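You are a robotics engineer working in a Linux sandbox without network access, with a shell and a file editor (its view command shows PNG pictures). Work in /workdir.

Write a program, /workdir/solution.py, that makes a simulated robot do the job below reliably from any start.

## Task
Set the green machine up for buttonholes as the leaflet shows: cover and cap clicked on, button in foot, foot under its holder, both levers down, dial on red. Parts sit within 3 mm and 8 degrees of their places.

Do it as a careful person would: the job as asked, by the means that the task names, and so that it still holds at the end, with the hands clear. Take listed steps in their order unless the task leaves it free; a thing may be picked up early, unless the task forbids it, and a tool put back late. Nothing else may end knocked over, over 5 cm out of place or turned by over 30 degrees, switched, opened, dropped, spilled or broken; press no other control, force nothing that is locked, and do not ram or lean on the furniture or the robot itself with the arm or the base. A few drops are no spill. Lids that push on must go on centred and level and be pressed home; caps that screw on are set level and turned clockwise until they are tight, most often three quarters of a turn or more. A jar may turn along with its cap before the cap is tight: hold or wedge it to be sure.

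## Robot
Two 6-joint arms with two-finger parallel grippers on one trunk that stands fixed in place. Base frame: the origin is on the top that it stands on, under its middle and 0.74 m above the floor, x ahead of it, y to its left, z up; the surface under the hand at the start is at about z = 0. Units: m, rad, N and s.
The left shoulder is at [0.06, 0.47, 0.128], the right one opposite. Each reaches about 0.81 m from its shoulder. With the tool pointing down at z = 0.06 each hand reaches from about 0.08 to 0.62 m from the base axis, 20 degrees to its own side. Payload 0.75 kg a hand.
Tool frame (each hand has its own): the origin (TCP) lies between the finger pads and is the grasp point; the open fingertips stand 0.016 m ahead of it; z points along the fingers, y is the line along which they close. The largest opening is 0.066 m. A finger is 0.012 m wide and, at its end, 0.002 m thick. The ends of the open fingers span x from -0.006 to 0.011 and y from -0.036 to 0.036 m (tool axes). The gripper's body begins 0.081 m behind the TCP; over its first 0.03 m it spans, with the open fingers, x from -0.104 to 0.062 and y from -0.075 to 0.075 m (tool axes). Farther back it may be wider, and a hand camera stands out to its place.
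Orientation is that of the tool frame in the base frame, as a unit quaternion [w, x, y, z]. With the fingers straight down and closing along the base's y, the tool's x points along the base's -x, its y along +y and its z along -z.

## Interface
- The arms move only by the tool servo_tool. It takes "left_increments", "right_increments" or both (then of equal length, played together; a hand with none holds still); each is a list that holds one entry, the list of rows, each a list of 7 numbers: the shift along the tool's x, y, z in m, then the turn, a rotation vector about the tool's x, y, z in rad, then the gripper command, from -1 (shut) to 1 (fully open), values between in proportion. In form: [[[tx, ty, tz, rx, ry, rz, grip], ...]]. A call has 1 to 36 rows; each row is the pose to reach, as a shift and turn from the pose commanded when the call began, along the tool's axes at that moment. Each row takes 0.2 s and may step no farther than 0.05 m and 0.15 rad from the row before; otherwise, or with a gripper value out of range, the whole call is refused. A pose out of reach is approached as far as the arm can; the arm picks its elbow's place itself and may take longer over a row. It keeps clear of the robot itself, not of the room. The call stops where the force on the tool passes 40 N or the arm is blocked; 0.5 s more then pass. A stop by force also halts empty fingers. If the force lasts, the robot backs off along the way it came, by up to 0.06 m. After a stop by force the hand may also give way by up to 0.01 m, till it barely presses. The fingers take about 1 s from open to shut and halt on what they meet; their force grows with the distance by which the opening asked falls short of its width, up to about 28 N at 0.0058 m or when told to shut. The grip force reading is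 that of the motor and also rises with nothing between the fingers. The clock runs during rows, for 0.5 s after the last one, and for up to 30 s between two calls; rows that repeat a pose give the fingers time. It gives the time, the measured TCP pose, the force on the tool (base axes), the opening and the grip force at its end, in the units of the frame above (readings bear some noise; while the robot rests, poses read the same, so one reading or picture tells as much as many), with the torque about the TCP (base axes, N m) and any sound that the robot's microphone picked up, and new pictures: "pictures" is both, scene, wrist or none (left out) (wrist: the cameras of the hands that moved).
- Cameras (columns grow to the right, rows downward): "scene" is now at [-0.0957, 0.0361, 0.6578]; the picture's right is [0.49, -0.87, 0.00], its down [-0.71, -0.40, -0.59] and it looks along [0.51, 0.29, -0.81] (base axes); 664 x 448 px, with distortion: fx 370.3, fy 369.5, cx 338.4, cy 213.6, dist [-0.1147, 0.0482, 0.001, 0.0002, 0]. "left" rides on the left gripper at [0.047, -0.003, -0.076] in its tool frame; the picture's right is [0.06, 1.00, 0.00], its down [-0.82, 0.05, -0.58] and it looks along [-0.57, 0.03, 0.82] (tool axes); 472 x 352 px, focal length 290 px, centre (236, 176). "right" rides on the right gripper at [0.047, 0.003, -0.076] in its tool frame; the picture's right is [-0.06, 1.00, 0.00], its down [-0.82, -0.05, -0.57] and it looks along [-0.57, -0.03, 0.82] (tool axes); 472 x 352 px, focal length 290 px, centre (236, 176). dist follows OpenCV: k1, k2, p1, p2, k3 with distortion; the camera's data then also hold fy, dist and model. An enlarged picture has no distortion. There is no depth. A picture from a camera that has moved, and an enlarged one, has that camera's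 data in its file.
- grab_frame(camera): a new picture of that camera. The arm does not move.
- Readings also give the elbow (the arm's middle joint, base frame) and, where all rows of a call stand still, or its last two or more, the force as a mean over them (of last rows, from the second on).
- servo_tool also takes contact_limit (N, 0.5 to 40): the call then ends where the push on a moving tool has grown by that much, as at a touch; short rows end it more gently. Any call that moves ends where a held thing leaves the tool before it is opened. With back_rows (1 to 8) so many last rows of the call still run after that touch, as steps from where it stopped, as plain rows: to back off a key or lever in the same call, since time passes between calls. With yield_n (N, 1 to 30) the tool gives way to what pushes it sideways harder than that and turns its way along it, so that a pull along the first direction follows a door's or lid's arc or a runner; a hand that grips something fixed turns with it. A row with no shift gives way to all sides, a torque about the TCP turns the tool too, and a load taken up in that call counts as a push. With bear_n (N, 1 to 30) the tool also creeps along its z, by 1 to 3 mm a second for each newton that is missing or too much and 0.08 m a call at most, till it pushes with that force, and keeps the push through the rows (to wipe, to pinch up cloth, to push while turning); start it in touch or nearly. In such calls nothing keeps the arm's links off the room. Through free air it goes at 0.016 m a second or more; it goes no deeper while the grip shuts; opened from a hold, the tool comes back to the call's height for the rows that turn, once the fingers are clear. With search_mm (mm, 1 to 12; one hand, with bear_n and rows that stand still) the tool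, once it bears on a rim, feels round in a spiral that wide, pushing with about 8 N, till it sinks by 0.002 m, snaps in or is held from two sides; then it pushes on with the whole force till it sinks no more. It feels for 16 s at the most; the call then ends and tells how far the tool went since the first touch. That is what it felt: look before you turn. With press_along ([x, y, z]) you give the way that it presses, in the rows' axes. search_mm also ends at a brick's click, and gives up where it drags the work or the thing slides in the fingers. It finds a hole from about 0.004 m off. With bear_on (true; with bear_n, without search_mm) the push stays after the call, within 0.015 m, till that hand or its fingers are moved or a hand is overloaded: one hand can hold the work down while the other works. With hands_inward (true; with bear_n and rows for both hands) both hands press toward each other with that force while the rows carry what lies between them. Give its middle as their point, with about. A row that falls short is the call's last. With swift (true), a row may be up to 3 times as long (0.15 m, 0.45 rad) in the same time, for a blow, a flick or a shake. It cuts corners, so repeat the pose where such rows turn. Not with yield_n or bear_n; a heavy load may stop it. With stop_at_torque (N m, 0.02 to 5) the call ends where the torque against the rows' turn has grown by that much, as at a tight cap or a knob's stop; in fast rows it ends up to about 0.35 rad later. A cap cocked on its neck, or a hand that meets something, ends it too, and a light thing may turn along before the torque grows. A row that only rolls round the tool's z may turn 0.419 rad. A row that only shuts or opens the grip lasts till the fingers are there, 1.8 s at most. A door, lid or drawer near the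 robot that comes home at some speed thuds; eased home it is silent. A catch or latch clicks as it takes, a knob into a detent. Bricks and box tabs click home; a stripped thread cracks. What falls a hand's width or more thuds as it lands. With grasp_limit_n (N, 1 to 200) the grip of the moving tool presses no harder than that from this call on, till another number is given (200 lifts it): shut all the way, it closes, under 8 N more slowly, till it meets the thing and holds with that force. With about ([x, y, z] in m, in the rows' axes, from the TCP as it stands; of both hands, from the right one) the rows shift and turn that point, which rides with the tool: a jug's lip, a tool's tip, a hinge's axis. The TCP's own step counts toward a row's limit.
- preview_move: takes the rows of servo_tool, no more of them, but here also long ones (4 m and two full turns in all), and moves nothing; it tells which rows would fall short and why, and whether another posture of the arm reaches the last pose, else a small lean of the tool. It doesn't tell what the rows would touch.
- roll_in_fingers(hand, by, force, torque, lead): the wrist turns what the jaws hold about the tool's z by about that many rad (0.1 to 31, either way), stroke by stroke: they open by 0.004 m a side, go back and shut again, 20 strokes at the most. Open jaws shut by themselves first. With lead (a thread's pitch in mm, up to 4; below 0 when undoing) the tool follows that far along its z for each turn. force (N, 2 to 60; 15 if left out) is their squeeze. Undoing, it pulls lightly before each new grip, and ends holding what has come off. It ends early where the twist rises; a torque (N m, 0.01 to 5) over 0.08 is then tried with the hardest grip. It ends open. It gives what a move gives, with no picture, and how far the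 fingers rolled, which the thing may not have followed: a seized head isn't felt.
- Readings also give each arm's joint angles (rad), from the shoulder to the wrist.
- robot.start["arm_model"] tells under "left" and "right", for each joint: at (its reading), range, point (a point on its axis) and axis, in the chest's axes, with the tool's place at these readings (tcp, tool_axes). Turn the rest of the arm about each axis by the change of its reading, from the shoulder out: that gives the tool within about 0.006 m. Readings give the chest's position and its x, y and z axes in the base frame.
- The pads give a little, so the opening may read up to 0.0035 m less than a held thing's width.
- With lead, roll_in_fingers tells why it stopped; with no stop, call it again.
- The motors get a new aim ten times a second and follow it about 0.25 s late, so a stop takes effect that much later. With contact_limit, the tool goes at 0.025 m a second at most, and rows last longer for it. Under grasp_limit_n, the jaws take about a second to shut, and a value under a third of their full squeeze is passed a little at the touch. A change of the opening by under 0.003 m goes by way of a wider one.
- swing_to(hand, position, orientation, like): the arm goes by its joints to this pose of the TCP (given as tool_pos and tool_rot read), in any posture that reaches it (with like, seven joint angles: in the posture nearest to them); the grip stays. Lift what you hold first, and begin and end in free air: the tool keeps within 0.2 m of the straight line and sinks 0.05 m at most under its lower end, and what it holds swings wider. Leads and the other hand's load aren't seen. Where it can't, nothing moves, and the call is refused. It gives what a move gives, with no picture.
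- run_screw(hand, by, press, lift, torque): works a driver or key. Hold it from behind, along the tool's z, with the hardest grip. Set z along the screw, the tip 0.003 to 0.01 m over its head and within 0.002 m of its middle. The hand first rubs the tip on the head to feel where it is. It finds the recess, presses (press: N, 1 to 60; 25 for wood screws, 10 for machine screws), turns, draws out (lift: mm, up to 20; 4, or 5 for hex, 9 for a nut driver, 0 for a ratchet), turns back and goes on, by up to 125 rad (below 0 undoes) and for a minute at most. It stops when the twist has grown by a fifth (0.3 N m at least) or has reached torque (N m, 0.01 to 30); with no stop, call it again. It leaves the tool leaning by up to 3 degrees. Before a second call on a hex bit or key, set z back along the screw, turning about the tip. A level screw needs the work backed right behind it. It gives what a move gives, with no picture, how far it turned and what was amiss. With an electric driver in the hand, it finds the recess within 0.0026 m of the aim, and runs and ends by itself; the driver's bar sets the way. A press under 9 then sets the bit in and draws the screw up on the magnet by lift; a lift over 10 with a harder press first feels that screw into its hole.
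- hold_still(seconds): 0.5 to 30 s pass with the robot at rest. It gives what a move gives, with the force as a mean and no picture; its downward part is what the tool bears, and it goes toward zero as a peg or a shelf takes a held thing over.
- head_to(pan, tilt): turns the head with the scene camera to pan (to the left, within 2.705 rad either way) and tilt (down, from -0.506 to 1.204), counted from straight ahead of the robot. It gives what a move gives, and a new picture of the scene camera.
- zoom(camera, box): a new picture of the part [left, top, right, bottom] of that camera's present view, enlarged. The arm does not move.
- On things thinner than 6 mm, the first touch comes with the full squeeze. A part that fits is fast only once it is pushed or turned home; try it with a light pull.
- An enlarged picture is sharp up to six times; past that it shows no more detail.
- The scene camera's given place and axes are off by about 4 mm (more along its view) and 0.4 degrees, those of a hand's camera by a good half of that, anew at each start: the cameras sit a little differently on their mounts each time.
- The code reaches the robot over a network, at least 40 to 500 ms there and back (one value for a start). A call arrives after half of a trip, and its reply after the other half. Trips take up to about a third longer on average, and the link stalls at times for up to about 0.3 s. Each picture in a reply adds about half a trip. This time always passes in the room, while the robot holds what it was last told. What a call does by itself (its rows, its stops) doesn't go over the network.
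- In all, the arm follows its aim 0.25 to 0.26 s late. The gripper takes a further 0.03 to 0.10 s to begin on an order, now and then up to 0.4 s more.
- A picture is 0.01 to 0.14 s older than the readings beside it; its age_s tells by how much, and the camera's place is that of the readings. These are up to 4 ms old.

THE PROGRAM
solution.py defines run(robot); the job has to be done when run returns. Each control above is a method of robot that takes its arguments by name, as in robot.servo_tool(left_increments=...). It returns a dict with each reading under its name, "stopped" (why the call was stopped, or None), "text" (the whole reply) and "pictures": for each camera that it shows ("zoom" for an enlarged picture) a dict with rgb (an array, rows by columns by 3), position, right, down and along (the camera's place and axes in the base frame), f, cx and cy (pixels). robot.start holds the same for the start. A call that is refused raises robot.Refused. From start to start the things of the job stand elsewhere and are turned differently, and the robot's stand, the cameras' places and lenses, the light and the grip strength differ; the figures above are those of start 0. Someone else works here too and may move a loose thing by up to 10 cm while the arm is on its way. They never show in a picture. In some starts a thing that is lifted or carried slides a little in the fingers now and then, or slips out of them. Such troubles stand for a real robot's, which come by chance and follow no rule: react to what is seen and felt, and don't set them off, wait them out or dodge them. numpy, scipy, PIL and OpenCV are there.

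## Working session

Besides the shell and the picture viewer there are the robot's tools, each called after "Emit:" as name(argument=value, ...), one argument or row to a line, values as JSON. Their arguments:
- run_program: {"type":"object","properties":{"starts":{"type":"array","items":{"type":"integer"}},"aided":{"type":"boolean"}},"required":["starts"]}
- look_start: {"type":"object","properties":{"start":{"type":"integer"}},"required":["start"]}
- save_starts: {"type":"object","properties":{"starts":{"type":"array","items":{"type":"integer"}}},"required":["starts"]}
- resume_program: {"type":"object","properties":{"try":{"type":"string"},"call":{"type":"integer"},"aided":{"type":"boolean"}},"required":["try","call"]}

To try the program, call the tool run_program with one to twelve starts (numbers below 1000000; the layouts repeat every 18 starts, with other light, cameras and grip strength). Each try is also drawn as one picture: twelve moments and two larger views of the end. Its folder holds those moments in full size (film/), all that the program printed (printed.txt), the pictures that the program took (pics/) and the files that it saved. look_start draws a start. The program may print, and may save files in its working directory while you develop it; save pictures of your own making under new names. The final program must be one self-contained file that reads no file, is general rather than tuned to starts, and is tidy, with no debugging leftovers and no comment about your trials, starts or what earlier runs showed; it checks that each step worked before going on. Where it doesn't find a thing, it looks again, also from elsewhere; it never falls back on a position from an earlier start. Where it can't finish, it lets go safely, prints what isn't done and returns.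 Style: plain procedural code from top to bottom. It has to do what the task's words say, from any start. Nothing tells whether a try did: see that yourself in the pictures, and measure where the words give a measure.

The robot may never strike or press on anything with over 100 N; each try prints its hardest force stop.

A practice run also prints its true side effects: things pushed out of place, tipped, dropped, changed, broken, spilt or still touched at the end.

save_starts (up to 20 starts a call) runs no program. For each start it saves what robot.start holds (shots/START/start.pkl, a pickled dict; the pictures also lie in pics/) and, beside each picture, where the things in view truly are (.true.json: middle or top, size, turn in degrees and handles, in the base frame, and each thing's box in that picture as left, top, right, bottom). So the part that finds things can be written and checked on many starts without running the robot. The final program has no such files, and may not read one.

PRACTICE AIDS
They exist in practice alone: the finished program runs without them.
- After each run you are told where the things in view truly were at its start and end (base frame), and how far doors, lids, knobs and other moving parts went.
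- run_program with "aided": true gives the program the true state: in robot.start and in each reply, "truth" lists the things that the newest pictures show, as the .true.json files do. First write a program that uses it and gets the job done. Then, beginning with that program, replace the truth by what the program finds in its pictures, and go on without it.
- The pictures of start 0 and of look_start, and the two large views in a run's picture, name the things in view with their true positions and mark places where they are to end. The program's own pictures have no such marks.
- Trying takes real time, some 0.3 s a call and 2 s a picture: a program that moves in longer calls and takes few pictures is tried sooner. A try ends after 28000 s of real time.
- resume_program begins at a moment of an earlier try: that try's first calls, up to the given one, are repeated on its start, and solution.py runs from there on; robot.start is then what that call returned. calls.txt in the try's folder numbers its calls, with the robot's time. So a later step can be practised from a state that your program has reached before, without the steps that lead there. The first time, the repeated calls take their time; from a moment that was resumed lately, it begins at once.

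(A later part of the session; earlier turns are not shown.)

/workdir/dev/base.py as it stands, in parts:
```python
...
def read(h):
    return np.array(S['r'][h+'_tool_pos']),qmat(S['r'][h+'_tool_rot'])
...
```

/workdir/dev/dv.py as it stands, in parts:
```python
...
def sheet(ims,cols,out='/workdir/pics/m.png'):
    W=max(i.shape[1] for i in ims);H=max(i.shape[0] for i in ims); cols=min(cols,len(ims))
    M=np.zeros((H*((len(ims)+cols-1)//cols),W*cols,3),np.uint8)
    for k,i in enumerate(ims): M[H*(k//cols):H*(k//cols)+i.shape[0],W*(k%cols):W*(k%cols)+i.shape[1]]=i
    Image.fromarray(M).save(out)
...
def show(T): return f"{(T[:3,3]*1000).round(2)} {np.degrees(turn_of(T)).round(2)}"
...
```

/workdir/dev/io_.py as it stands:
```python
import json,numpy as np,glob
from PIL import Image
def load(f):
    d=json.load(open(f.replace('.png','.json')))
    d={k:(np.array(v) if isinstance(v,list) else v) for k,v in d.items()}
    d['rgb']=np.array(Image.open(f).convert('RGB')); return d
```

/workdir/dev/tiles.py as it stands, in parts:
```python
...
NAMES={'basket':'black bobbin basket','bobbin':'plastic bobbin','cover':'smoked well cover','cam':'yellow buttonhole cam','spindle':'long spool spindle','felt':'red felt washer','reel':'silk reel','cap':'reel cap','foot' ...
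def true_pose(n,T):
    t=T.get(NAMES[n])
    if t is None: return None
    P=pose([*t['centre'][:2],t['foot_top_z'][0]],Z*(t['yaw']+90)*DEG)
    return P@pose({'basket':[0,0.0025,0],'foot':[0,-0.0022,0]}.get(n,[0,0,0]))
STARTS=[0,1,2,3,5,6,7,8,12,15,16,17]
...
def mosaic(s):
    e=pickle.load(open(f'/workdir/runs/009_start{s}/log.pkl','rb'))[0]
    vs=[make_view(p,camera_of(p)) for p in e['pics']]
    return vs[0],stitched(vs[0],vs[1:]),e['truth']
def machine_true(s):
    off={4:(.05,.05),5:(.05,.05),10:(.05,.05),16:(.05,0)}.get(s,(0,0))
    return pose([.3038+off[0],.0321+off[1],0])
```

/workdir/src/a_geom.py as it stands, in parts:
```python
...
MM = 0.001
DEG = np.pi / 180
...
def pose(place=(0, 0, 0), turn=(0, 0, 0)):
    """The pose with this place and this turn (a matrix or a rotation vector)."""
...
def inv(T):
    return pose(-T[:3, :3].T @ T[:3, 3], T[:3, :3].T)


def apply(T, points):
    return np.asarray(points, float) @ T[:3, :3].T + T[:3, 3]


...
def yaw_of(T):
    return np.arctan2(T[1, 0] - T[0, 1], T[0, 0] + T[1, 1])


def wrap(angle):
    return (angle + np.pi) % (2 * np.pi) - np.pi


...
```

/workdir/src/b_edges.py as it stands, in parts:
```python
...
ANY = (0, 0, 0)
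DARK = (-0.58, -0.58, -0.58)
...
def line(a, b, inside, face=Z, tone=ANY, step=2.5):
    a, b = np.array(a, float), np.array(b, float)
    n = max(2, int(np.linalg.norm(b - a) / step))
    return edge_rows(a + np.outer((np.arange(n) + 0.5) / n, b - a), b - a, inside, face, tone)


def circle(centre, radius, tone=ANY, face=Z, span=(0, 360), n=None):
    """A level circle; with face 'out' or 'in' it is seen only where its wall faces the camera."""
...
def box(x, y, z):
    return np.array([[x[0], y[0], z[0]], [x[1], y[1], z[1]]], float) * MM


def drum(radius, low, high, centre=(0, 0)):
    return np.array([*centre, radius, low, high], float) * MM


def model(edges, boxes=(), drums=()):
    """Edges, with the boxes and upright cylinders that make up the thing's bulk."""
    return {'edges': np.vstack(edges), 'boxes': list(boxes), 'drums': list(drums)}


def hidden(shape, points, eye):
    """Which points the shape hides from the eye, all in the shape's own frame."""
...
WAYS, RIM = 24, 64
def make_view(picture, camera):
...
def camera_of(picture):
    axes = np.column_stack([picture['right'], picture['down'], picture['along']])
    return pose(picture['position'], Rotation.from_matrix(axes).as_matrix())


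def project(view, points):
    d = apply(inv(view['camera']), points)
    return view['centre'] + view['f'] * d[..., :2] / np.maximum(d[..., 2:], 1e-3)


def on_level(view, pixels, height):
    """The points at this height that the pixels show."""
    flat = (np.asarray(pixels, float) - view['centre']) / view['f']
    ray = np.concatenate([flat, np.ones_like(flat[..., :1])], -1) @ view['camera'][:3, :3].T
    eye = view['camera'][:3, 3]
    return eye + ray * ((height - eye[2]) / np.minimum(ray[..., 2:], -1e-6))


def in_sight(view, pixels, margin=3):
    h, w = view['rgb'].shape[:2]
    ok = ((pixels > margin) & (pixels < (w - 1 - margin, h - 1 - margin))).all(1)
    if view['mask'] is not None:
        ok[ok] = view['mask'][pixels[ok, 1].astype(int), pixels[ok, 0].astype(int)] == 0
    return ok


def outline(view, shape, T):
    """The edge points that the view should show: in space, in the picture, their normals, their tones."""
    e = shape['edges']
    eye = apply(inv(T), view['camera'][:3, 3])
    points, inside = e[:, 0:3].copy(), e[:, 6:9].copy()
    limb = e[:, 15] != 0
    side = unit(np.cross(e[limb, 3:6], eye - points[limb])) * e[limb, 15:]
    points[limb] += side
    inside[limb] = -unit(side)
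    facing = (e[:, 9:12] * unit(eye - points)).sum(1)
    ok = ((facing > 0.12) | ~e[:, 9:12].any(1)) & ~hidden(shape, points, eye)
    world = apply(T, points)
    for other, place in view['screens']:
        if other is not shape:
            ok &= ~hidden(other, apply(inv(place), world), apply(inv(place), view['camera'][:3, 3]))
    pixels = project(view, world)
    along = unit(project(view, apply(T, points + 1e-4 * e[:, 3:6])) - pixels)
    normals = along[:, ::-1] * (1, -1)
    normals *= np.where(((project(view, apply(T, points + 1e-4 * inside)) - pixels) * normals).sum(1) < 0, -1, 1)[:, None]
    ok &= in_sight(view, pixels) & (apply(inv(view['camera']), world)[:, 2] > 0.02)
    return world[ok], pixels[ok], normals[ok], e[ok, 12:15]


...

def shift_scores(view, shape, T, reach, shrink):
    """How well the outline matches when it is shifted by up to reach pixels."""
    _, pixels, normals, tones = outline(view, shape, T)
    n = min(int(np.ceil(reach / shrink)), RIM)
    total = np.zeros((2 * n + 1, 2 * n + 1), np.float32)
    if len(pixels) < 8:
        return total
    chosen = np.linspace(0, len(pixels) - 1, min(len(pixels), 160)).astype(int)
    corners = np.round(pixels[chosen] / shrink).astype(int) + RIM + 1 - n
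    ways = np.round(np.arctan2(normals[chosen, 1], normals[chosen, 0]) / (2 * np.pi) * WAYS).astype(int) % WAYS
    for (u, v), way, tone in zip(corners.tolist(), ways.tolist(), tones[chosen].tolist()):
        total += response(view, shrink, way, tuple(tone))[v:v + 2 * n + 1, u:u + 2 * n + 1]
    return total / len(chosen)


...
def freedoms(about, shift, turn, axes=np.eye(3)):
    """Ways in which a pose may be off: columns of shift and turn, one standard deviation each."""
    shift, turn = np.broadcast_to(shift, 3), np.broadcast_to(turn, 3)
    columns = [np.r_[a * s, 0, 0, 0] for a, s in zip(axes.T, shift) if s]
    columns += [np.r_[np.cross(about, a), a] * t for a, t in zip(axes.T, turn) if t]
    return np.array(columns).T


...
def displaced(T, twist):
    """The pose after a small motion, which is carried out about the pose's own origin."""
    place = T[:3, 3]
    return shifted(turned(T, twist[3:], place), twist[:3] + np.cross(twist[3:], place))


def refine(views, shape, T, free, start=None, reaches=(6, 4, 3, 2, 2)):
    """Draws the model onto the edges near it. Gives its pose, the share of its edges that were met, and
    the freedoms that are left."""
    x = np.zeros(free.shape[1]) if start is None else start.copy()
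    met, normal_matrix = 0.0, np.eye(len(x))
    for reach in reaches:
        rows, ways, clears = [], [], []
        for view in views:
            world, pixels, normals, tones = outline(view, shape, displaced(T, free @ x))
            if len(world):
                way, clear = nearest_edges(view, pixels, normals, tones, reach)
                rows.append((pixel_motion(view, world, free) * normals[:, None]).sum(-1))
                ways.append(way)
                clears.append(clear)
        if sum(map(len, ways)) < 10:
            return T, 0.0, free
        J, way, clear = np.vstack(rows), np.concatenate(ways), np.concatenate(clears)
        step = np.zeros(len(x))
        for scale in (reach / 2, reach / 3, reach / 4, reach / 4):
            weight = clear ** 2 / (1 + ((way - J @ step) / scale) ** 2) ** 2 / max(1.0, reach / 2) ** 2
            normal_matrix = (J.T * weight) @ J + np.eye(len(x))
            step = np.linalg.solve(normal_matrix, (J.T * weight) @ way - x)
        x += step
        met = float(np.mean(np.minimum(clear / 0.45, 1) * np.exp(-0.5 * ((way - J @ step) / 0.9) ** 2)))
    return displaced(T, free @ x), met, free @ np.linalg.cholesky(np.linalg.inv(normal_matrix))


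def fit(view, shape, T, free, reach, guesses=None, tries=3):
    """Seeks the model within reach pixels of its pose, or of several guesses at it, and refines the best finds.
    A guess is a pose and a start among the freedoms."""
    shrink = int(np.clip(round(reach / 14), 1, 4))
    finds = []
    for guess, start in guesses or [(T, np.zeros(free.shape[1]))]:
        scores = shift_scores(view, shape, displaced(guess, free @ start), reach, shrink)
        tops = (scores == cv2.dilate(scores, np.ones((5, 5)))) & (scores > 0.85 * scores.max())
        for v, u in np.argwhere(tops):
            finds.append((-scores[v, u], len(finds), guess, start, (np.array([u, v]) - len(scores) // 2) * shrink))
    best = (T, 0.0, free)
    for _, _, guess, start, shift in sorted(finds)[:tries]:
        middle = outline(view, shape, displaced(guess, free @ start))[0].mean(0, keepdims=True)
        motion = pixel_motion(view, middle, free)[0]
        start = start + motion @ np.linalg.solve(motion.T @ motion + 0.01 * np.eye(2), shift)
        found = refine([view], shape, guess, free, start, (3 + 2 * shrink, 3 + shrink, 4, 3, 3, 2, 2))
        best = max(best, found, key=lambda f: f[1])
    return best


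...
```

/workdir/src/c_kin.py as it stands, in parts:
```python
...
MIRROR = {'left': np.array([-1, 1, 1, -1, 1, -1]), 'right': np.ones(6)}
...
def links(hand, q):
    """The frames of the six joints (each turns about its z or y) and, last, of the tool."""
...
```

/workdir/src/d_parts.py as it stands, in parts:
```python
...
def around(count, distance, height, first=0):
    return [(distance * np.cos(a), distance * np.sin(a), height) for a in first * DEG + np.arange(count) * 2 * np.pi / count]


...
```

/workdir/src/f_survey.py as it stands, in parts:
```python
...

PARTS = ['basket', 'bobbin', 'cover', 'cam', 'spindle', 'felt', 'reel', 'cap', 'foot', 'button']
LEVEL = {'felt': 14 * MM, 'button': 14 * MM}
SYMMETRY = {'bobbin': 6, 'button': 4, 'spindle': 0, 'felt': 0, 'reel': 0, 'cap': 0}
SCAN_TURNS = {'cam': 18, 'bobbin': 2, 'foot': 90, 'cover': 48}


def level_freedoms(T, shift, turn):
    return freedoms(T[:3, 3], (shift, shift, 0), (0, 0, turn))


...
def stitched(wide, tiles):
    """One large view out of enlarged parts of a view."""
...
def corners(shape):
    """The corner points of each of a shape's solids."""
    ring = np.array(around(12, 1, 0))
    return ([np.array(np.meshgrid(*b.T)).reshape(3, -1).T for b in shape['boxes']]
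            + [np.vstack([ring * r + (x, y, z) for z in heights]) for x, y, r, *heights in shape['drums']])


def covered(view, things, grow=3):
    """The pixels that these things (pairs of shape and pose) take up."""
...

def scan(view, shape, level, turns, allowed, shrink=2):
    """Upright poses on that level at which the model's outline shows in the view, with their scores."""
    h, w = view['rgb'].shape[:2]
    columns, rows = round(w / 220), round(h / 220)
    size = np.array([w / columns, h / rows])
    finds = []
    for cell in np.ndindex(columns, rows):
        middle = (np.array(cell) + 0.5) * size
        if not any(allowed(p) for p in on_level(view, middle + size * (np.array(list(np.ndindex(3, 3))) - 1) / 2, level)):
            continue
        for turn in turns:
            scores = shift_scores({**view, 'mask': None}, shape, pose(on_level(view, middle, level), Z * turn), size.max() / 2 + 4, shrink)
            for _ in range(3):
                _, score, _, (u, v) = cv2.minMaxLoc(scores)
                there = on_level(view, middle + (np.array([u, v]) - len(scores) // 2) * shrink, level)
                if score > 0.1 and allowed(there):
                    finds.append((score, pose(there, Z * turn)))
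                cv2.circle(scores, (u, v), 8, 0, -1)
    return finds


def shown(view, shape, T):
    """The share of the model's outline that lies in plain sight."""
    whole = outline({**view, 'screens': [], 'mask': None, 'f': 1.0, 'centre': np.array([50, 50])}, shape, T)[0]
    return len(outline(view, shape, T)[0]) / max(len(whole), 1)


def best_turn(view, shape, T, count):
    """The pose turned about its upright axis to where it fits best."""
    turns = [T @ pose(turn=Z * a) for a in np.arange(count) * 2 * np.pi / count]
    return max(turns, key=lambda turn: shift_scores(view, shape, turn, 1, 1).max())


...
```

```bash
cd /workdir && python - <<'E'
s=open('src/f_survey.py').read()
a=s.index('def shown(')
s=s[:a]+'''def cropped(view, shape, T, margin):
    """The part of the view round a thing."""
    pixels = project(view, apply(T, shape['edges'][:, :3]))
    size = view['rgb'].shape[1::-1]
    low = np.clip(pixels.min(0) - margin, 0, np.subtract(size, 8)).astype(int)
    high = np.clip(pixels.max(0) + margin, low + 8, size).astype(int)
    part = np.s_[low[1]:high[1], low[0]:high[0]]
    return {**view, 'rgb': view['rgb'][part], 'log': view['log'][part], 'centre': view['centre'] - low, 'cache': {},
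            'mask': None if view['mask'] is None else view['mask'][part]}


def shown(view, shape, T):
    """The share of the model's outline that lies in plain sight."""
    whole = outline({**view, 'screens': [], 'mask': None, 'f': 0.1, 'centre': np.array([4, 4.0])}, shape, T, 0)[0]
    return len(outline(view, shape, T)[0]) / max(len(whole), 1)


def colour_at(view, points):
    pixels = project(view, points)
    pixels = np.round(pixels[in_sight(view, pixels)]).astype(int)
    return np.median(view['log'][pixels[:, 1], pixels[:, 0]], 0) if len(pixels) else None


def table_colour(view):
    return colour_at(view, np.mgrid[0:0.5:0.015, -0.15:0.52:0.015, 0:1].reshape(3, -1).T)


def likeness(view, name, T, table):
    """How well the colour there fits the part's, measured against the table's."""
    points, wanted = PATCHES[name]
    points = np.array(points) * MM
    colour = colour_at(view, apply(T, points[~hidden(SHAPES[name], points, apply(inv(T), view['camera'][:3, 3]))]))
    if colour is None or table is None:
        return 0.0
    red, green, blue = colour - table
    return float(np.exp(-0.5 * (((np.array([green, red - green, blue - green]) - wanted) / (0.7, 0.28, 0.28)) ** 2).sum() ** 2))


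def best_turn(view, shape, T, count):
    """The pose turned about its upright axis to where it fits best."""
    tries = [T @ pose(turn=Z * a) for a in np.arange(count) * 2 * np.pi / count]
    tries.sort(key=lambda turn: -shift_scores(view, shape, turn, 1, 1).max())
    return max((refine([view], shape, turn, level_freedoms(turn, 0.001, 0.06), None, (3, 2, 2))[:2] for turn in tries[:5]),
               key=lambda find: find[1])


def on_table(place):
    return -0.03 < place[0] < 0.62 and -0.2 < place[1] < 0.6


def seek(view, name, allowed=on_table):
    """Where a loose part stands, wherever that is in the unmasked part of the view, and how well it fits."""
    shape, count, table = SHAPES[name], SCAN_TURNS.get(name, 1), table_colour(view)
    turns = np.arange(count) * 2 * np.pi / max(SYMMETRY.get(name, 1), 1) / count
    finds = sorted(scan(view, shape, LEVEL.get(name, 0.0), turns, allowed), key=lambda find: -find[0])[:150]
    best, tried = (None, 0.0), []
    for _, T in sorted(finds, key=lambda find: -find[0] * (0.2 + likeness(view, name, find[1], table))):
        if len(tried) < 6 and sum(np.linalg.norm(T[:3, 3] - place) < 0.01 for place in tried) < 2:
            tried.append(T[:3, 3])
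            part = cropped(view, shape, T, 30)
            T, met, _ = fit(part, shape, T, level_freedoms(T, 0.005, 0.08 * (count > 1)), 10, tries=1)
            if SYMMETRY.get(name, 1) and met > 0.3:
                T, met = best_turn(part, shape, T, 2 if name in ('foot', 'cover') else 72)
            met *= np.sqrt(min(1, shown(part, shape, T) / 0.7) * likeness(view, name, T, table))
            best = max(best, (T, met), key=lambda find: find[1])
    return best


def seek_fixture(view, name, allowed):
    """Where the machine or the leaflet stands; both face the robot."""
    finds = sorted(scan(view, SHAPES[name], 0.0, np.arange(-4, 5) * 3 * DEG, allowed), key=lambda find: -find[0])[:6]
    return max([fit(view, SHAPES[name], T, level_freedoms(T, 0.01, 0.04), 12, tries=1)[:2] for _, T in finds] + [(None, 0.0)],
               key=lambda find: find[1])
'''
s=s.replace('''

def level_freedoms''','''PATCHES = {'basket': (around(8, 14.7, 14), (-0.6, -0.17, 0.28)), 'bobbin': (around(6, 6.73, 12, 30), (-0.5, 0.5, 0.12)),
           'cover': ([(-16.2, y, 11) for y in (-9, -3, 3, 9)], (-0.3, -0.18, 0.3)),
           'cam': (around(12, 17.7, 10), (-0.3, 0.13, -0.62)), 'spindle': (around(8, 9, 20.6), (0.33, -0.15, 0.21)),
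           'felt': (around(8, 9, 4), (-0.73, 0.42, 0.35)), 'reel': (around(8, 9, 54), (-0.45, 0.55, 0.11)),
           'cap': (around(8, 11.5, 2.8), (0.28, -0.14, 0.2)), 'button': (around(8, 6, 4.5), (-0.5, -0.33, 0.63)),
           'foot': ([(x, y, z) for x, z in ((-57, 9), (24, 2.9), (49, 2.9)) for y in (-4, 4)], (0.1, -0.2, 0.31))}


def level_freedoms''',1)
open('src/f_survey.py','w').write(s)
s=open('src/b_edges.py').read()
s=s.replace("def outline(view, shape, T):","def outline(view, shape, T, margin=3):").replace("ok &= in_sight(view, pixels) &","ok &= in_sight(view, pixels, margin) &")
s=s.replace("""        if view['mask'] is not None:
            s[view['mask'][::shrink, ::shrink] > 0] = 0
        view['cache'][key] = np.pad(s / (s + 0.035), RIM + 1)""","""        if view['mask'] is not None:
            s[view['mask'][::shrink, ::shrink] > 0] = 0
        view['cache'][key] = np.pad((255 * s / (s + 0.035)).astype(np.uint8), RIM + 1)""")
s=s.replace("total = np.zeros((2 * n + 1, 2 * n + 1), np.float32)\n    if len(pixels) < 8:\n        return total","total = np.zeros((2 * n + 1, 2 * n + 1), np.uint16)\n    if len(pixels) < 8:\n        return total.astype(np.float32)")
s=s.replace("return total / len(chosen)","return total / np.float32(255 * len(chosen))")
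s=s.replace("""def shift_scores(view, shape, T, reach, shrink):
    \"\"\"How well the outline matches when it is shifted by up to reach pixels.\"\"\"
    _, pixels, normals, tones = outline(view, shape, T)""","""def shift_scores(view, shape, T, reach, shrink):
    \"\"\"How well the outline matches when it is shifted by up to reach pixels.\"\"\"
    _, pixels, normals, tones = outline({**view, 'mask': None} if reach > 60 else view, shape, T)""")
open('src/b_edges.py','w').write(s)
s=open('src/f_survey.py').read()
s=s.replace("shift_scores({**view, 'mask': None}, shape,","shift_scores(view, shape,")
open('src/f_survey.py','w').write(s)
E
cd dev && cat > sv.py <<'E'
from tiles import *
import time
cv2.setNumThreads(1)
for s in map(int,sys.argv[1:]) if sys.argv[1:] else STARTS:
    w,v,T=mosaic(s); things={}
    t=time.time()
    M,m=seek_fixture(w,'machine',lambda p:0.15<p[0]<0.5 and -0.15<p[1]<0.25)
    M,m2,_=fit(v,SHAPES['machine'],M,level_freedoms(M,0.004,0.02),16)
    out=f'{s}: M {m:.2f} {m2:.2f} {((M-machine_true(s))[:2,3]*1000).round()} {yaw_of(M)/DEG:.1f}'
    w['mask']=covered(w,[(SHAPES['machine'],M)],2); w['cache']={}
    L,m=seek_fixture(w,'leaflet',lambda p:0.42<p[0]<0.8 and 0<p[1]<0.6)
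    tp=true_pose('leaflet',T)
    out+=f' L {m:.2f} '+(f'{((L-tp)[:2,3]*1000).round()} {wrap(yaw_of(L)-yaw_of(tp))/DEG:.1f}' if tp is not None else show(L))+f' {time.time()-t:.0f}s\n   '
    v['mask']=covered(v,[(SHAPES['machine'],M),(SHAPES['leaflet'],L)],5); v['cache']={}
    for n in PARTS:
        tp=true_pose(n,T)
        near=lambda p: tp is not None and np.linalg.norm((p-tp[:3,3])[:2])<0.03
        P,m=seek(v,n); P2,m2=seek(v,n,lambda p:on_table(p) and not near(p))
        who=[k for k in NAMES if P2 is not None and true_pose(k,T) is not None and np.linalg.norm((true_pose(k,T)-P2)[:2,3])<0.03]
        a=wrap(yaw_of(P)-yaw_of(tp))/DEG if tp is not None else 0
        out+=f" {n[:4]}:{m*100:.0f}/{m2*100:.0f}{who[0][:3] if who and m2>m-.2 else ''}"+(f'[{a:.0f}deg]' if abs(a)>6 and n in('cam','basket','foot','cover','rest') else '')+('' if near(P[:3,3]) else '[WRONG]')
    print(out,f'{time.time()-t:.0f}s',flush=True)
E
export OMP_NUM_THREADS=1; (python sv.py 0 1 2 3 5 6 > /tmp/a.txt 2>&1 &  python sv.py 7 8 12 15 16 17 > /tmp/b.txt 2>&1; wait); cat /tmp/a.txt /tmp/b.txt
```

```text
0: M 0.44 0.36 [-7.  6.] -4.2 L 0.75 [-7.  5.] 0.1 11s
    bask:78/48 bobb:83/39 cove:76/45 cam:75/0 spin:79/47 felt:68/59ree reel:67/31 cap:70/50 foot:79/43 butt:65/28 43s
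1: M 0.37 0.30 [-6.  3.] 6.9 L 0.72 [-7.  3.] 0.3 10s
    bask:67/48but bobb:85/32 cove:75/49 cam:77/0 spin:78/44 felt:62/56ree reel:59/31 cap:68/44 foot:84/44 butt:67/10 39s
2: M 0.36 0.29 [ 0. -0.] 7.8 L 0.84 [ 1. -0.] -0.1 9s
    bask:76/39 bobb:32/32ree[WRONG] cove:71/47 cam:62/0[-15deg] spin:83/47 felt:63/47ree reel:63/24 cap:67/42 foot:82/29 butt:66/15 41s
3: M 0.63 0.63 [-6.  2.] -0.3 L 0.58 [-8.  2.] -1.8 12s
    bask:70/43[103deg] bobb:80/29 cove:77/50 cam:71/0 spin:90/45 felt:70/53ree reel:65/27 cap:74/46 foot:83/59 butt:69/15 46s
5: M 0.69 0.76 [ 3. -7.] 0.4 L 0.81 [612.38 349.55   0.  ] [0.   0.   1.84] 9s
    bask:74/35[30deg] bobb:79/28 cove:72/59but cam:72/0 spin:83/53 felt:74/38 reel:63/35 cap:75/35 foot:80/57 butt:38/21 41s
6: M 0.68 0.82 [-1. -5.] 0.0 L 0.66 [-14. 137.] -0.3 12s
    bask:73/47 bobb:34/34ree[WRONG] cove:84/48 cam:75/0 spin:81/44 felt:69/54 reel:62/29 cap:73/47 foot:75/51 butt:58/33 47s
7: M 0.63 0.56 [-0.  7.] -0.6 L 0.76 [1. 6.] -0.0 10s
    bask:77/47[-141deg] bobb:87/32 cove:89/38 cam:75/0 spin:77/53 felt:67/43 reel:59/26 cap:74/44 foot:80/35 butt:64/32 35s
8: M 0.34 0.24 [  3. 205.] -6.6 L 0.85 [-8. -6.] -1.0 11s
    bask:41/41[50deg][WRONG] bobb:83/18 cove:51/51[-168deg][WRONG] cam:70/0 spin:87/47 felt:13/13[WRONG] reel:4/4[WRONG] cap:71/46 foot:85/63 butt:28/28[WRONG] 47s
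12: M 0.73 0.86 [5. 1.] -0.5 L 0.84 [9. 0.] -0.3 10s
    bask:79/44 bobb:84/35 cove:72/36 cam:72/0 spin:86/44 felt:71/64ree reel:29/29[WRONG] cap:75/51 foot:84/45 butt:63/23 44s
15: M 0.67 0.70 [ 2. -1.] -0.2 L 0.73 [ 3. -1.] -0.1 10s
    bask:76/47 bobb:85/37 cove:71/52but cam:61/0[14deg] spin:44/44[WRONG] felt:64/52 reel:66/26 cap:71/45 foot:79/52 butt:67/24 38s
16: M 0.66 0.63 [ 8. -0.] -0.0 L 0.81 [8. 0.] 0.4 8s
    bask:70/51but bobb:80/36 cove:86/43 cam:74/0 spin:84/42 felt:63/44ree reel:60/22 cap:67/51spi foot:75/35 butt:61/27 37s
17: M 0.67 0.69 [4. 2.] -0.2 L 0.86 [580.21 309.9    0.  ] [ 0.    0.   -0.93] 10s
    bask:70/48 bobb:81/29 cove:76/49 cam:61/0[-19deg] spin:88/38 felt:67/51ree reel:66/23 cap:71/45 foot:79/49 butt:64/23 44s
```

```bash
cd /workdir && python - <<'E'
s=open('src/f_survey.py').read()
a=s.index('def scan(');b=s.index('def cropped(')
s=s[:a]+s[b:]
a=s.index('def colour_at(');b=s.index('def best_turn(')
s=s[:a]+'''def colour_map(view, name):
    """How well each pixel's colour fits the part's, measured against the table's."""
    pixels = project(view, np.mgrid[0:0.5:0.015, -0.15:0.52:0.015, 0:1].reshape(3, -1).T)
    pixels = np.round(pixels[in_sight(view, pixels)]).astype(int)
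    table = np.median(view['log'][pixels[:, 1], pixels[:, 0]] if len(pixels) else view['log'][::9, ::9].reshape(-1, 3), 0)
    red, green, blue = cv2.split(cv2.GaussianBlur(view['log'], (0, 0), 0.8) - table)
    off = sum(((c - wanted) / tolerance) ** 2 for c, wanted, tolerance in
              zip((green, red - green, blue - green), PATCHES[name][1], (0.7, 0.28, 0.28)))
    return np.exp(-0.5 * off ** 2)


def patch_pixels(view, name, T):
    points = np.array(PATCHES[name][0]) * MM
    pixels = project(view, apply(T, points[~hidden(SHAPES[name], points, apply(inv(T), view['camera'][:3, 3]))]))
    return pixels[in_sight(view, pixels)]


def scan(view, name, colours, allowed):
    """Upright poses at which the part's outline and colour show in the view, with their scores."""
    level, count = LEVEL.get(name, 0.0), SCAN_TURNS.get(name, 1)
    cells = np.round(np.array(view['rgb'].shape[1::-1]) / 170).astype(int)
    size = view['rgb'].shape[1::-1] / cells
    colours = np.pad(cv2.dilate(colours, np.ones((3, 3)))[::2, ::2], RIM + 1)
    finds = []
    for middle in (np.array(list(np.ndindex(*cells))) + 0.5) * size:
        if not allowed(on_level(view, middle + size * (np.array(list(np.ndindex(5, 5))) - 2) / 4, level)).any():
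            continue
        for turn in np.arange(count) * 2 * np.pi / max(SYMMETRY.get(name, 1), 1) / count:
            T = pose(on_level(view, middle, level), Z * turn)
            scores = shift_scores(view, SHAPES[name], T, size.max() / 2 + 4, 2)
            n = len(scores)
            spots = np.round(patch_pixels(view, name, T) / 2).astype(int) + RIM + 1 - n // 2
            scores *= 0.2 + sum(colours[v:v + n, u:u + n] for u, v in spots) / max(len(spots), 1)
            if scores.max() < 0.02:
                break
            for _ in range(2):
                _, score, _, (u, v) = cv2.minMaxLoc(scores)
                finds.append((score, pose(on_level(view, middle + (np.array([u, v]) - n // 2) * 2, level), Z * turn)))
                cv2.circle(scores, (u, v), 8, 0, -1)
    return [find for find in sorted(finds, key=lambda find: -find[0]) if allowed(find[1][None, :3, 3])[0]]


'''+s[b:]
a=s.index('def on_table(')
s=s[:a]+'''def on_table(places):
    return ((places[:, :2] > (-0.03, -0.2)) & (places[:, :2] < (0.62, 0.6))).all(1)


def seek(view, name, things, allowed=on_table):
    """Where a loose part stands, wherever that is in the view, and how well it fits."""
    shape, colours = SHAPES[name], colour_map(view, name)
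    others = {other: T for other, T in things.items() if other != name}

    def free(places):
        ok = allowed(places)
        for other, T in others.items():
            if other in ('machine', 'leaflet'):
                ok &= ~hidden(SHAPES[other], apply(inv(T), places + 0.02 * Z), apply(inv(T), view['camera'][:3, 3]))
            elif other not in ('cover', 'rest') and name != 'cover':
                ok &= np.linalg.norm((places - T[:3, 3])[:, :2], axis=1) > 0.017
        return ok

    best, tried = (None, 0.0), []
    for _, T in scan(view, name, colours, free):
        if len(tried) < 6 and best[1] < 0.66 and sum(np.linalg.norm(T[:3, 3] - place) < 0.01 for place in tried) < 2:
            tried.append(T[:3, 3])
            part = {**cropped(view, shape, T, 30), 'screens': [(SHAPES[other], T) for other, T in others.items()]}
            T, met, _ = fit(part, shape, T, level_freedoms(T, 0.005, 0.08 * (name in SCAN_TURNS)), 10, tries=2)
            if SYMMETRY.get(name, 1) and met > 0.3:
                T, met = best_turn(part, shape, T, 2 if name in ('foot', 'cover') else 72)
            spots = np.round(patch_pixels(view, name, T)).astype(int)
            if len(spots):
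                met *= np.sqrt(min(1, shown(part, shape, T) / 0.7) * np.percentile(colours[spots[:, 1], spots[:, 0]], 60))
                best = max(best, (T, met), key=lambda find: find[1])
    return best


def seek_fixture(view, name, xs, ys):
    """Where the machine or the leaflet stands within these spans; both face the robot."""
    guesses = [(pose((x, y, 0), Z * turn), np.zeros(3)) for x in np.arange(*xs, 0.05) for y in np.arange(*ys, 0.05)
               for turn in np.arange(-3, 4) * 3 * DEG]
    T = guesses[0][0]
    finds = sorted(guesses, key=lambda guess: -shift_scores(view, SHAPES[name], guess[0], 16, 1).max())[:8]
    return max((fit(view, SHAPES[name], T, level_freedoms(T, 0.03, 0.04), 16, tries=2)[:2] for T, _ in finds), key=lambda find: find[1])
'''
s=s.replace('''    guesses = [(pose((x, y, 0), Z * turn), np.zeros(3)) for x in np.arange(*xs, 0.05) for y in np.arange(*ys, 0.05)
               for turn in np.arange(-3, 4) * 3 * DEG]
    T = guesses[0][0]
    finds = sorted(guesses, key=lambda guess: -shift_scores(view, SHAPES[name], guess[0], 16, 1).max())[:8]
    return max((fit(view, SHAPES[name], T, level_freedoms(T, 0.03, 0.04), 16, tries=2)[:2] for T, _ in finds), key=lambda find: find[1])
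''','''    guesses = [pose((x, y, 0), Z * turn * DEG) for x in np.arange(*xs, 0.05) for y in np.arange(*ys, 0.05) for turn in range(-9, 10, 3)]
    guesses = [T for T in guesses if shown(view, SHAPES[name], T) > 0.55]
    guesses.sort(key=lambda T: -shift_scores(view, SHAPES[name], T, 16, 1).max())
    return max([fit(view, SHAPES[name], T, level_freedoms(T, 0.03, 0.04), 16, tries=2)[:2] for T in guesses[:8]] + [(None, 0.0)],
               key=lambda find: find[1])
''')
s=s.replace("PARTS = ['basket', 'bobbin', 'cover', 'cam', 'spindle', 'felt', 'reel', 'cap', 'foot', 'button']","PARTS = ['cam', 'bobbin', 'reel', 'button', 'felt', 'foot', 'basket', 'spindle', 'cap', 'cover']")
open('src/f_survey.py','w').write(s)
s=open('src/b_edges.py').read()
s=s.replace("outline({**view, 'mask': None} if reach > 60 else view, shape, T)","outline(view, shape, T)")
open('src/b_edges.py','w').write(s)
E
cd dev && cat > sv.py <<'E'
from tiles import *
import time
cv2.setNumThreads(1)
for s in map(int,sys.argv[1:]) if sys.argv[1:] else STARTS:
    w,v,T=mosaic(s); things={}
    t=time.time()
    M,m=seek_fixture(w,'machine',(0.2,0.46),(-0.1,0.21))
    M,m2,_=fit(cropped(v,SHAPES['machine'],M,30),SHAPES['machine'],M,level_freedoms(M,0.004,0.02),16)
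    out=f'{s}: M {m:.2f} {m2:.2f} {((M-machine_true(s))[:2,3]*1000).round()} {yaw_of(M)/DEG:.1f}'
    w['mask']=covered(w,[(SHAPES['machine'],M)],2); w['cache']={}
    L,m=seek_fixture(w,'leaflet',(0.45,0.71),(0.1,0.46))
    tp=true_pose('leaflet',T)
    out+=f' L {m:.2f} '+(f'{((L-tp)[:2,3]*1000).round()} {wrap(yaw_of(L)-yaw_of(tp))/DEG:.1f}' if tp is not None else show(L))+f' {time.time()-t:.0f}s\n   '
    things={'machine':M,'leaflet':L}; t2=0
    for n in PARTS:
        tp=true_pose(n,T)
        near=lambda p: np.linalg.norm((p-(tp[:3,3] if tp is not None else 9))[...,:2],axis=-1)<0.03
        P,m=seek(v,n,things); t0=time.time(); P2,m2=seek(v,n,things,lambda p:on_table(p)&~near(p)); t2+=time.time()-t0
        if m>0.5: things[n]=P
        who=[k for k in NAMES if P2 is not None and true_pose(k,T) is not None and np.linalg.norm((true_pose(k,T)-P2)[:2,3])<0.03]
        a=wrap(yaw_of(P)-yaw_of(tp))/DEG if tp is not None else 0
        out+=f" {n[:4]}:{m*100:.0f}/{m2*100:.0f}{who[0][:3] if who and m2>m-.2 else ''}"+(f'[{a:.0f}deg]' if abs(a)>6 and n in('cam','basket','foot','cover','rest') else '')+('' if near(P[:3,3]) else '[WRONG]')
    print(out,f'{time.time()-t-t2:.0f}s',flush=True)
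E
export OMP_NUM_THREADS=1; (python sv.py 0 1 2 3 5 6 > /tmp/a.txt 2>&1 &  python sv.py 7 8 12 15 16 17 > /tmp/b.txt 2>&1; wait); cat /tmp/a.txt /tmp/b.txt
```

```text
0: M 0.60 0.55 [-7.  6.] -0.6 L 0.75 [-6.  5.] 0.1 9s
    cam:75/0 bobb:83/39 reel:66/36 butt:66/27 felt:66/45 foot:79/57 bask:78/39 spin:79/51 cap:70/40 cove:76/33 36s
1: M 0.58 0.57 [-6.  3.] -0.1 L 0.72 [-7.  3.] 0.3 9s
    cam:75/0 bobb:84/32 reel:59/31 butt:68/24 felt:63/42 foot:84/39 bask:67/37 spin:78/44 cap:68/40 cove:75/36 36s
2: M 0.70 0.94 [ 0. -0.] -0.1 L 0.84 [ 1. -0.] -0.1 6s
    cam:60/0[-7deg] bobb:80/32 reel:63/26 butt:66/18 felt:63/40 foot:82/36 bask:76/38 spin:83/45 cap:67/49spi cove:69/45 28s
3: M 0.64 0.63 [-6.  2.] -0.3 L 0.61 [-14.   2.] 0.1 8s
    cam:70/0 bobb:80/30 reel:65/29 butt:69/15 felt:70/1 foot:83/33 bask:68/38[103deg] spin:90/46 cap:74/41 cove:83/51 34s
5: M 0.69 0.76 [ 3. -7.] 0.4 L 0.81 [612.38 349.54   0.  ] [0.   0.   1.84] 8s
    cam:70/0 bobb:78/29 reel:64/29 butt:41/27 felt:74/13 foot:80/36 bask:74/35[30deg] spin:83/45 cap:75/41 cove:72/58but 34s
6: M 0.69 0.82 [-1. -5.] 0.0 L 0.86 [ 0. -1.] -0.2 8s
    cam:75/0 bobb:74/33 reel:62/35 butt:62/30 felt:68/18 foot:73/37 bask:73/38 spin:81/42 cap:73/53 cove:84/37 35s
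7: M 0.63 0.56 [-0.  7.] -0.6 L 0.75 [1. 7.] -0.1 8s
    cam:75/0 bobb:87/36 reel:59/29 butt:65/31 felt:67/46 foot:79/36 bask:77/40[-141deg] spin:77/53 cap:74/40 cove:89/46 36s
8: M 0.68 0.74 [-5. -5.] -0.2 L 0.80 [-7. -6.] -0.9 8s
    cam:70/1 bobb:83/34 reel:63/31 butt:62/26 felt:70/70ree[WRONG] foot:86/35 bask:73/33 spin:87/43 cap:71/48 cove:86/39 34s
12: M 0.73 0.86 [5. 1.] -0.5 L 0.83 [ 9. -0.] -0.3 6s
    cam:72/13 bobb:84/35 reel:65/25 butt:63/20 felt:71/53ree foot:83/38 bask:78/38 spin:86/45 cap:75/39 cove:76/52 31s
15: M 0.67 0.70 [ 2. -1.] -0.2 L 0.72 [ 3. -0.] -0.1 8s
    cam:60/0[15deg] bobb:84/38 reel:65/29 butt:68/26 felt:64/42 foot:79/38 bask:76/33 spin:50/50[WRONG] cap:71/46 cove:70/49 34s
16: M 0.66 0.63 [ 8. -0.] -0.0 L 0.81 [8. 0.] 0.4 8s
    cam:76/0 bobb:80/37 reel:60/26 butt:60/30 felt:63/36 foot:75/37 bask:70/46 spin:84/42 cap:67/45 cove:86/41 35s
17: M 0.67 0.69 [4. 2.] -0.2 L 0.86 [580.47 310.08   0.  ] [ 0.    0.   -0.98] 7s
    cam:61/0[-15deg] bobb:82/31 reel:66/26 butt:64/21 felt:67/45 foot:79/35 bask:70/36 spin:88/47 cap:71/43 cove:76/55 30s
```

```bash
cd /workdir
python - <<'E'
s=open('src/f_survey.py').read()
s=s.replace("""            if other in ('machine', 'leaflet'):
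                ok &= ~hidden(SHAPES[other], apply(inv(T), places + 0.02 * Z), apply(inv(T), view['camera'][:3, 3]))
            elif other not in ('cover', 'rest') and name != 'cover':
                ok &= np.linalg.norm((places - T[:3, 3])[:, :2], axis=1) > 0.017
""","""            if other in ('machine', 'leaflet', 'reel'):
                ok &= ~hidden(SHAPES[other], apply(inv(T), places + 0.01 * Z), apply(inv(T), view['camera'][:3, 3]))
            if other in PARTS and 'cover' not in (name, other):
                ok &= np.linalg.norm((places - T[:3, 3])[:, :2], axis=1) > 0.017
""")
s=s.replace("(-0.5, -0.33, 0.63)","(-0.4, -0.3, 0.6)")
s=s.replace("T, met, _ = fit(part, shape, T, level_freedoms(T, 0.005, 0.08 * (name in SCAN_TURNS)), 10, tries=2)","T, met = fit(part, shape, T, level_freedoms(T, 0.005, 0.08 * (name in SCAN_TURNS)), 10, tries=2)[:2]")
s=s.replace("""            + [np.vstack([ring * r + (x, y, z) for z in heights]) for x, y, r, *heights in shape['drums']])""","""            + [np.vstack([ring * r + (x, y, z) for z in heights]) for x, y, r, *heights in shape['drums']] + shape.get('hulls', []))""")
s=s.replace("SCAN_TURNS = {","SURE = {'foot': 0.62, 'spindle': 0.62, 'cover': 0.62, 'cap': 0.57, 'felt': 0.55, 'basket': 0.52}\nSCAN_TURNS = {")
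open('src/f_survey.py','w').write(s)
s=open('src/b_edges.py').read()
s=s.replace('''Gives its pose, the share of its edges that were met, and
    the freedoms that are left."""''','''Gives its pose, the share of its edges that were met, how far
    it went along each freedom, and the covariance of that."""''')
s=s.replace("return T, 0.0, free\n","return T, 0.0, 0 * x, np.eye(len(x))\n")
s=s.replace("return displaced(T, free @ x), met, free @ np.linalg.cholesky(np.linalg.inv(normal_matrix))","return displaced(T, free @ x), met, x, np.linalg.inv(normal_matrix)")
s=s.replace("best = (T, 0.0, free)","best = (T, 0.0, np.zeros(free.shape[1]), np.eye(free.shape[1]))")
open('src/b_edges.py','w').write(s)
E
sed -i 's/M,m2,_=fit(cropped\(.*\),16)$/M,m2=fit(cropped\1,16)[:2]/' dev/sv.py
cat > src/g_bulk.py <<'E'


# ---------------------------------------------------------------- the robot's bulk
# It is made of balls: rows of centre, radius and the share of a safety margin that they need.

TIP = np.array([3.5, 0, 16]) * MM
WIDEST = 0.066


def finger_section(depth, gap, side):
    """A finger's least and greatest x and y, that many mm from its tip."""
    inner, outer = gap / MM / 2 + 0.098 * depth, gap / MM / 2 + min(2.8 + 0.39 * depth, 23)
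    return (-1.3 - 0.36 * min(depth, 50), 8.3 + 0.21 * depth + 0.45 * np.clip(depth - 32, 0, 28)), (side * inner, side * outer)


def fingers(gap):
    """The fingers' edges as the hand's camera sees them, and their hulls."""
    edges, hulls = [], []
    for side in (1, -1):
        ((back, front), (inner, outer)), (x, y) = finger_section(0, gap, side), finger_section(30, gap, side)
        edges += [line((front, outer, 16), (x[1], y[1], -14), -X, ANY, DARK, 2), line((back, inner, 16), (x[0], y[0], -14), side * Y, ANY, DARK, 2),
                  line((back, inner, 16), (front, inner, 16), side * Y, ANY, DARK, 0.8)]
        for depths in ((0, 32), (32, 60)):
            hulls.append(np.array([(x, y, 16 - d) for d in depths for x in finger_section(d, gap, side)[0]
                                   for y in finger_section(d, gap, side)[1]]) * MM)
    return {**model(edges), 'hulls': hulls}


def box_balls(low, high, radius):
    """Small balls along a box's edges and over its faces."""
    low, high = low + 0.7 * radius, np.maximum(high - 0.7 * radius, low + 0.7 * radius)
    steps = [np.linspace(a, b, int(np.ceil((b - a) / (2.2 * radius))) + 1) for a, b in zip(low, high)]
    points = np.array(np.meshgrid(*steps)).reshape(3, -1).T
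    points = points[((points == low) | (points == high)).any(1)]
    return np.column_stack([points, np.full(len(points), radius)])


def finger_balls(gap):
    rows = []
    for side in (1, -1):
        for depth in (1.4, 3.5, 6.5, 10, 14, 19, 25, 32, 40, 50, 62, 74):
            (back, front), (inner, outer) = finger_section(depth, gap, side)
            radius = abs(outer - inner) / 2
            rows += [(x, (inner + outer) / 2, 16 - depth, radius) for x in np.linspace(back + 0.8 * radius, front - 0.8 * radius, 4)]
    return np.array(rows) * MM


def part_balls(name):
    """Balls that stand for a held part."""
    rows = [box_balls(low, high, np.clip((high - low).min() / 1.4, 1.5 * MM, 3 * MM)) for low, high in SHAPES[name]['boxes']]
    for x, y, radius, low, high in SHAPES[name]['drums']:
        size = min(radius, (high - low) / 2, 4 * MM)
        heights = np.linspace(low + size, high - size, int((high - low) / size / 2) + 1)
        rows.append([(x + a, y + b, z, size) for z in heights for a, b, _ in around(12 if radius > size else 1, radius - size, 0)])
    return np.vstack(rows)


BODY = np.vstack([box_balls(*b, radius * MM) for b, radius in (
    (box((-14, 30), (-75, 75), (-92, -64)), 8), (box((-25, 28), (-30, 30), (-135, -90)), 10), (box((28, 62), (-9, 9), (-111, -76)), 6),
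    (box((-108, -55), (-23, 23), (-138, -95)), 7), (box((-55, -25), (-15, 15), (-138, -115)), 8))]
    + [[(0, 0, -z * MM, 0.037) for z in (150, 175, 200)]])


def moved_balls(T, balls):
    return np.column_stack([apply(T, balls[:, :3]), balls[:, 3:]])


def arm_balls(hand, q):
    """The upper arm and the forearm."""
    frames = links(hand, q)
    shoulder, elbow, wrist = (frames[k][:3, 3] for k in (1, 2, 4))
    points = np.vstack([np.linspace(shoulder, elbow, 7)[2:], np.linspace(elbow, wrist, 10)[1:]])
    return np.column_stack([points, np.r_[np.full(4, 0.055), 0.06, 0.05, 0.05, np.full(7, 0.036)]])


def distances(shape, points):
    """How far each point, given in the shape's frame, lies outside it."""
    out = np.full(len(points), 1.0)
    for low, high in shape['boxes']:
        d = np.maximum(low - points, points - high)
        out = np.minimum(out, np.sqrt((np.maximum(d, 0) ** 2).sum(1)) + np.minimum(d.max(1), 0))
    for x, y, radius, low, high in shape['drums']:
        a, b = np.hypot(points[:, 0] - x, points[:, 1] - y) - radius, np.maximum(low - points[:, 2], points[:, 2] - high)
        out = np.minimum(out, np.hypot(np.maximum(a, 0), np.maximum(b, 0)) + np.minimum(np.maximum(a, b), 0))
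    return out


def room_for(balls, obstacles):
    """How far each ball is from the table and from the obstacles (pairs of shape and pose), up to 0.05 m."""
    room = np.minimum(balls[:, 2] - balls[:, 3], 0.05)
    for shape, T in obstacles:
        if 'bounds' not in shape:
            points = np.vstack(corners(shape))
            shape['bounds'] = points.min(0), points.max(0)
        points = (balls[:, :3] - T[:3, 3]) @ T[:3, :3]
        near = np.maximum(shape['bounds'][0] - points, points - shape['bounds'][1]).max(1) < balls[:, 3] + room
        if near.any():
            room[near] = np.minimum(room[near], distances(shape, points[near]) - balls[near, 3])
    return room


# The robot's own stands, and the space to the right of the machine, which holds other people's things.
SHAPES['stands'] = model([np.zeros((0, 16))], [box((-150, 0), (435, 505), (0, 70)), box((-150, 0), (-505, -435), (0, 70))],
                         [drum(r, 0, top, (60, y)) for y in (470, -470) for r, top in ((104, 12), (68, 85), (55, 165))]
                         + [drum(48, 0, 45), drum(28, 0, 700)])
SHAPES['others'] = model([np.zeros((0, 16))], [box((120, 330), (-400, -215), (0, 20)), box((250, 520), (-640, -250), (0, 110)),
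                                               box((470, 800), (-700, -180), (0, 290))])
E
cd dev && cat > o3.py <<'E'
from dv import *
ims=[]
r=pickle.load(open('../shots/0/start.pkl','rb'))
def tv(p,r,h):
    q=r[h+'_tool_rot']; T=pose(r[h+'_tool_pos'],Rotation.from_quat([*q[1:],q[0]]).as_matrix())
    return make_view(p,inv(T)@camera_of(p))
vs=[(tv(r['pictures'][h],r,h),r[h+'_finger_gap']) for h in('left','right')]
for e in pickle.load(open('../runs/007_start0/log.pkl','rb')):
    if e['tag']=='grip': vs.append((make_view(e['pics'][0],vs[0][0]['camera'].copy()),e['gap']))
for v,g in vs[:2]+vs[-4:]:
    F,m=fit(v,fingers(g),np.eye(4),freedoms(v['camera'][:3,3],0.002,0.004),14)[:2]
    print(g,m,show(F))
    k=covered(v,[(fingers(g),F)],3); im=np.clip(v['rgb'].astype(int)*2,0,255).astype(np.uint8)
    im[(cv2.dilate(k,np.ones((3,3)))-k)>0]=(255,0,255); ims.append(im)
sheet(ims,3)
print(len(BODY),len(finger_balls(.03)),{n:len(part_balls(n)) for n in PARTS})
# robot bulk over the scene
w=make_view(r['pictures']['scene'],camera_of(r['pictures']['scene'])); im=cv2.resize(w['rgb'],None,fx=2,fy=2)
for sh in('stands','others'):
    for c in corners(SHAPES[sh]):
        if apply(inv(w['camera']),c)[:,2].min()>0.01: cv2.polylines(im,[cv2.convexHull((project(w,c)*2).astype(np.int32))],True,(0,255,255))
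q=np.delete(r['left_joint angles'],2)*MIRROR['left']
for b in np.vstack([arm_balls('left',q),moved_balls(links('left',q)[-1],BODY[-3:])]):
    cv2.circle(im,tuple((project(w,b[:3])*2).astype(int).tolist()),int(2*w['f']*b[3]/apply(inv(w['camera']),b[:3])[2]),(255,0,255))
Image.fromarray(im).save('../pics/n.png')
E
python o3.py
```

```text
0.066 0.9617051646790578 [-0.38 -0.75  1.37] [-0.02 -0.01  0.18]
0.066 0.9836484229681425 [1.23 0.96 0.19] [ 0.01 -0.01 -0.15]
0.05 0.8538498095548608 [-0.4  -0.71  1.26] [-0.03 -0.04  0.2 ]
0.033 0.7775023085950689 [-0.45 -0.75  1.3 ] [ 0.   -0.05  0.11]
0.0159 0.7512435466764842 [-0.3  -0.72  0.85] [ 0.02 -0.02  0.02]
0.004 0.6896028035062157 [-0.21 -0.71  0.62] [ 0.06 -0.02 -0.01]
189 96 {'cam': 48, 'bobbin': 24, 'reel': 84, 'button': 24, 'felt': 24, 'foot': 196, 'basket': 32, 'spindle': 39, 'cap': 48, 'cover': 324}
```

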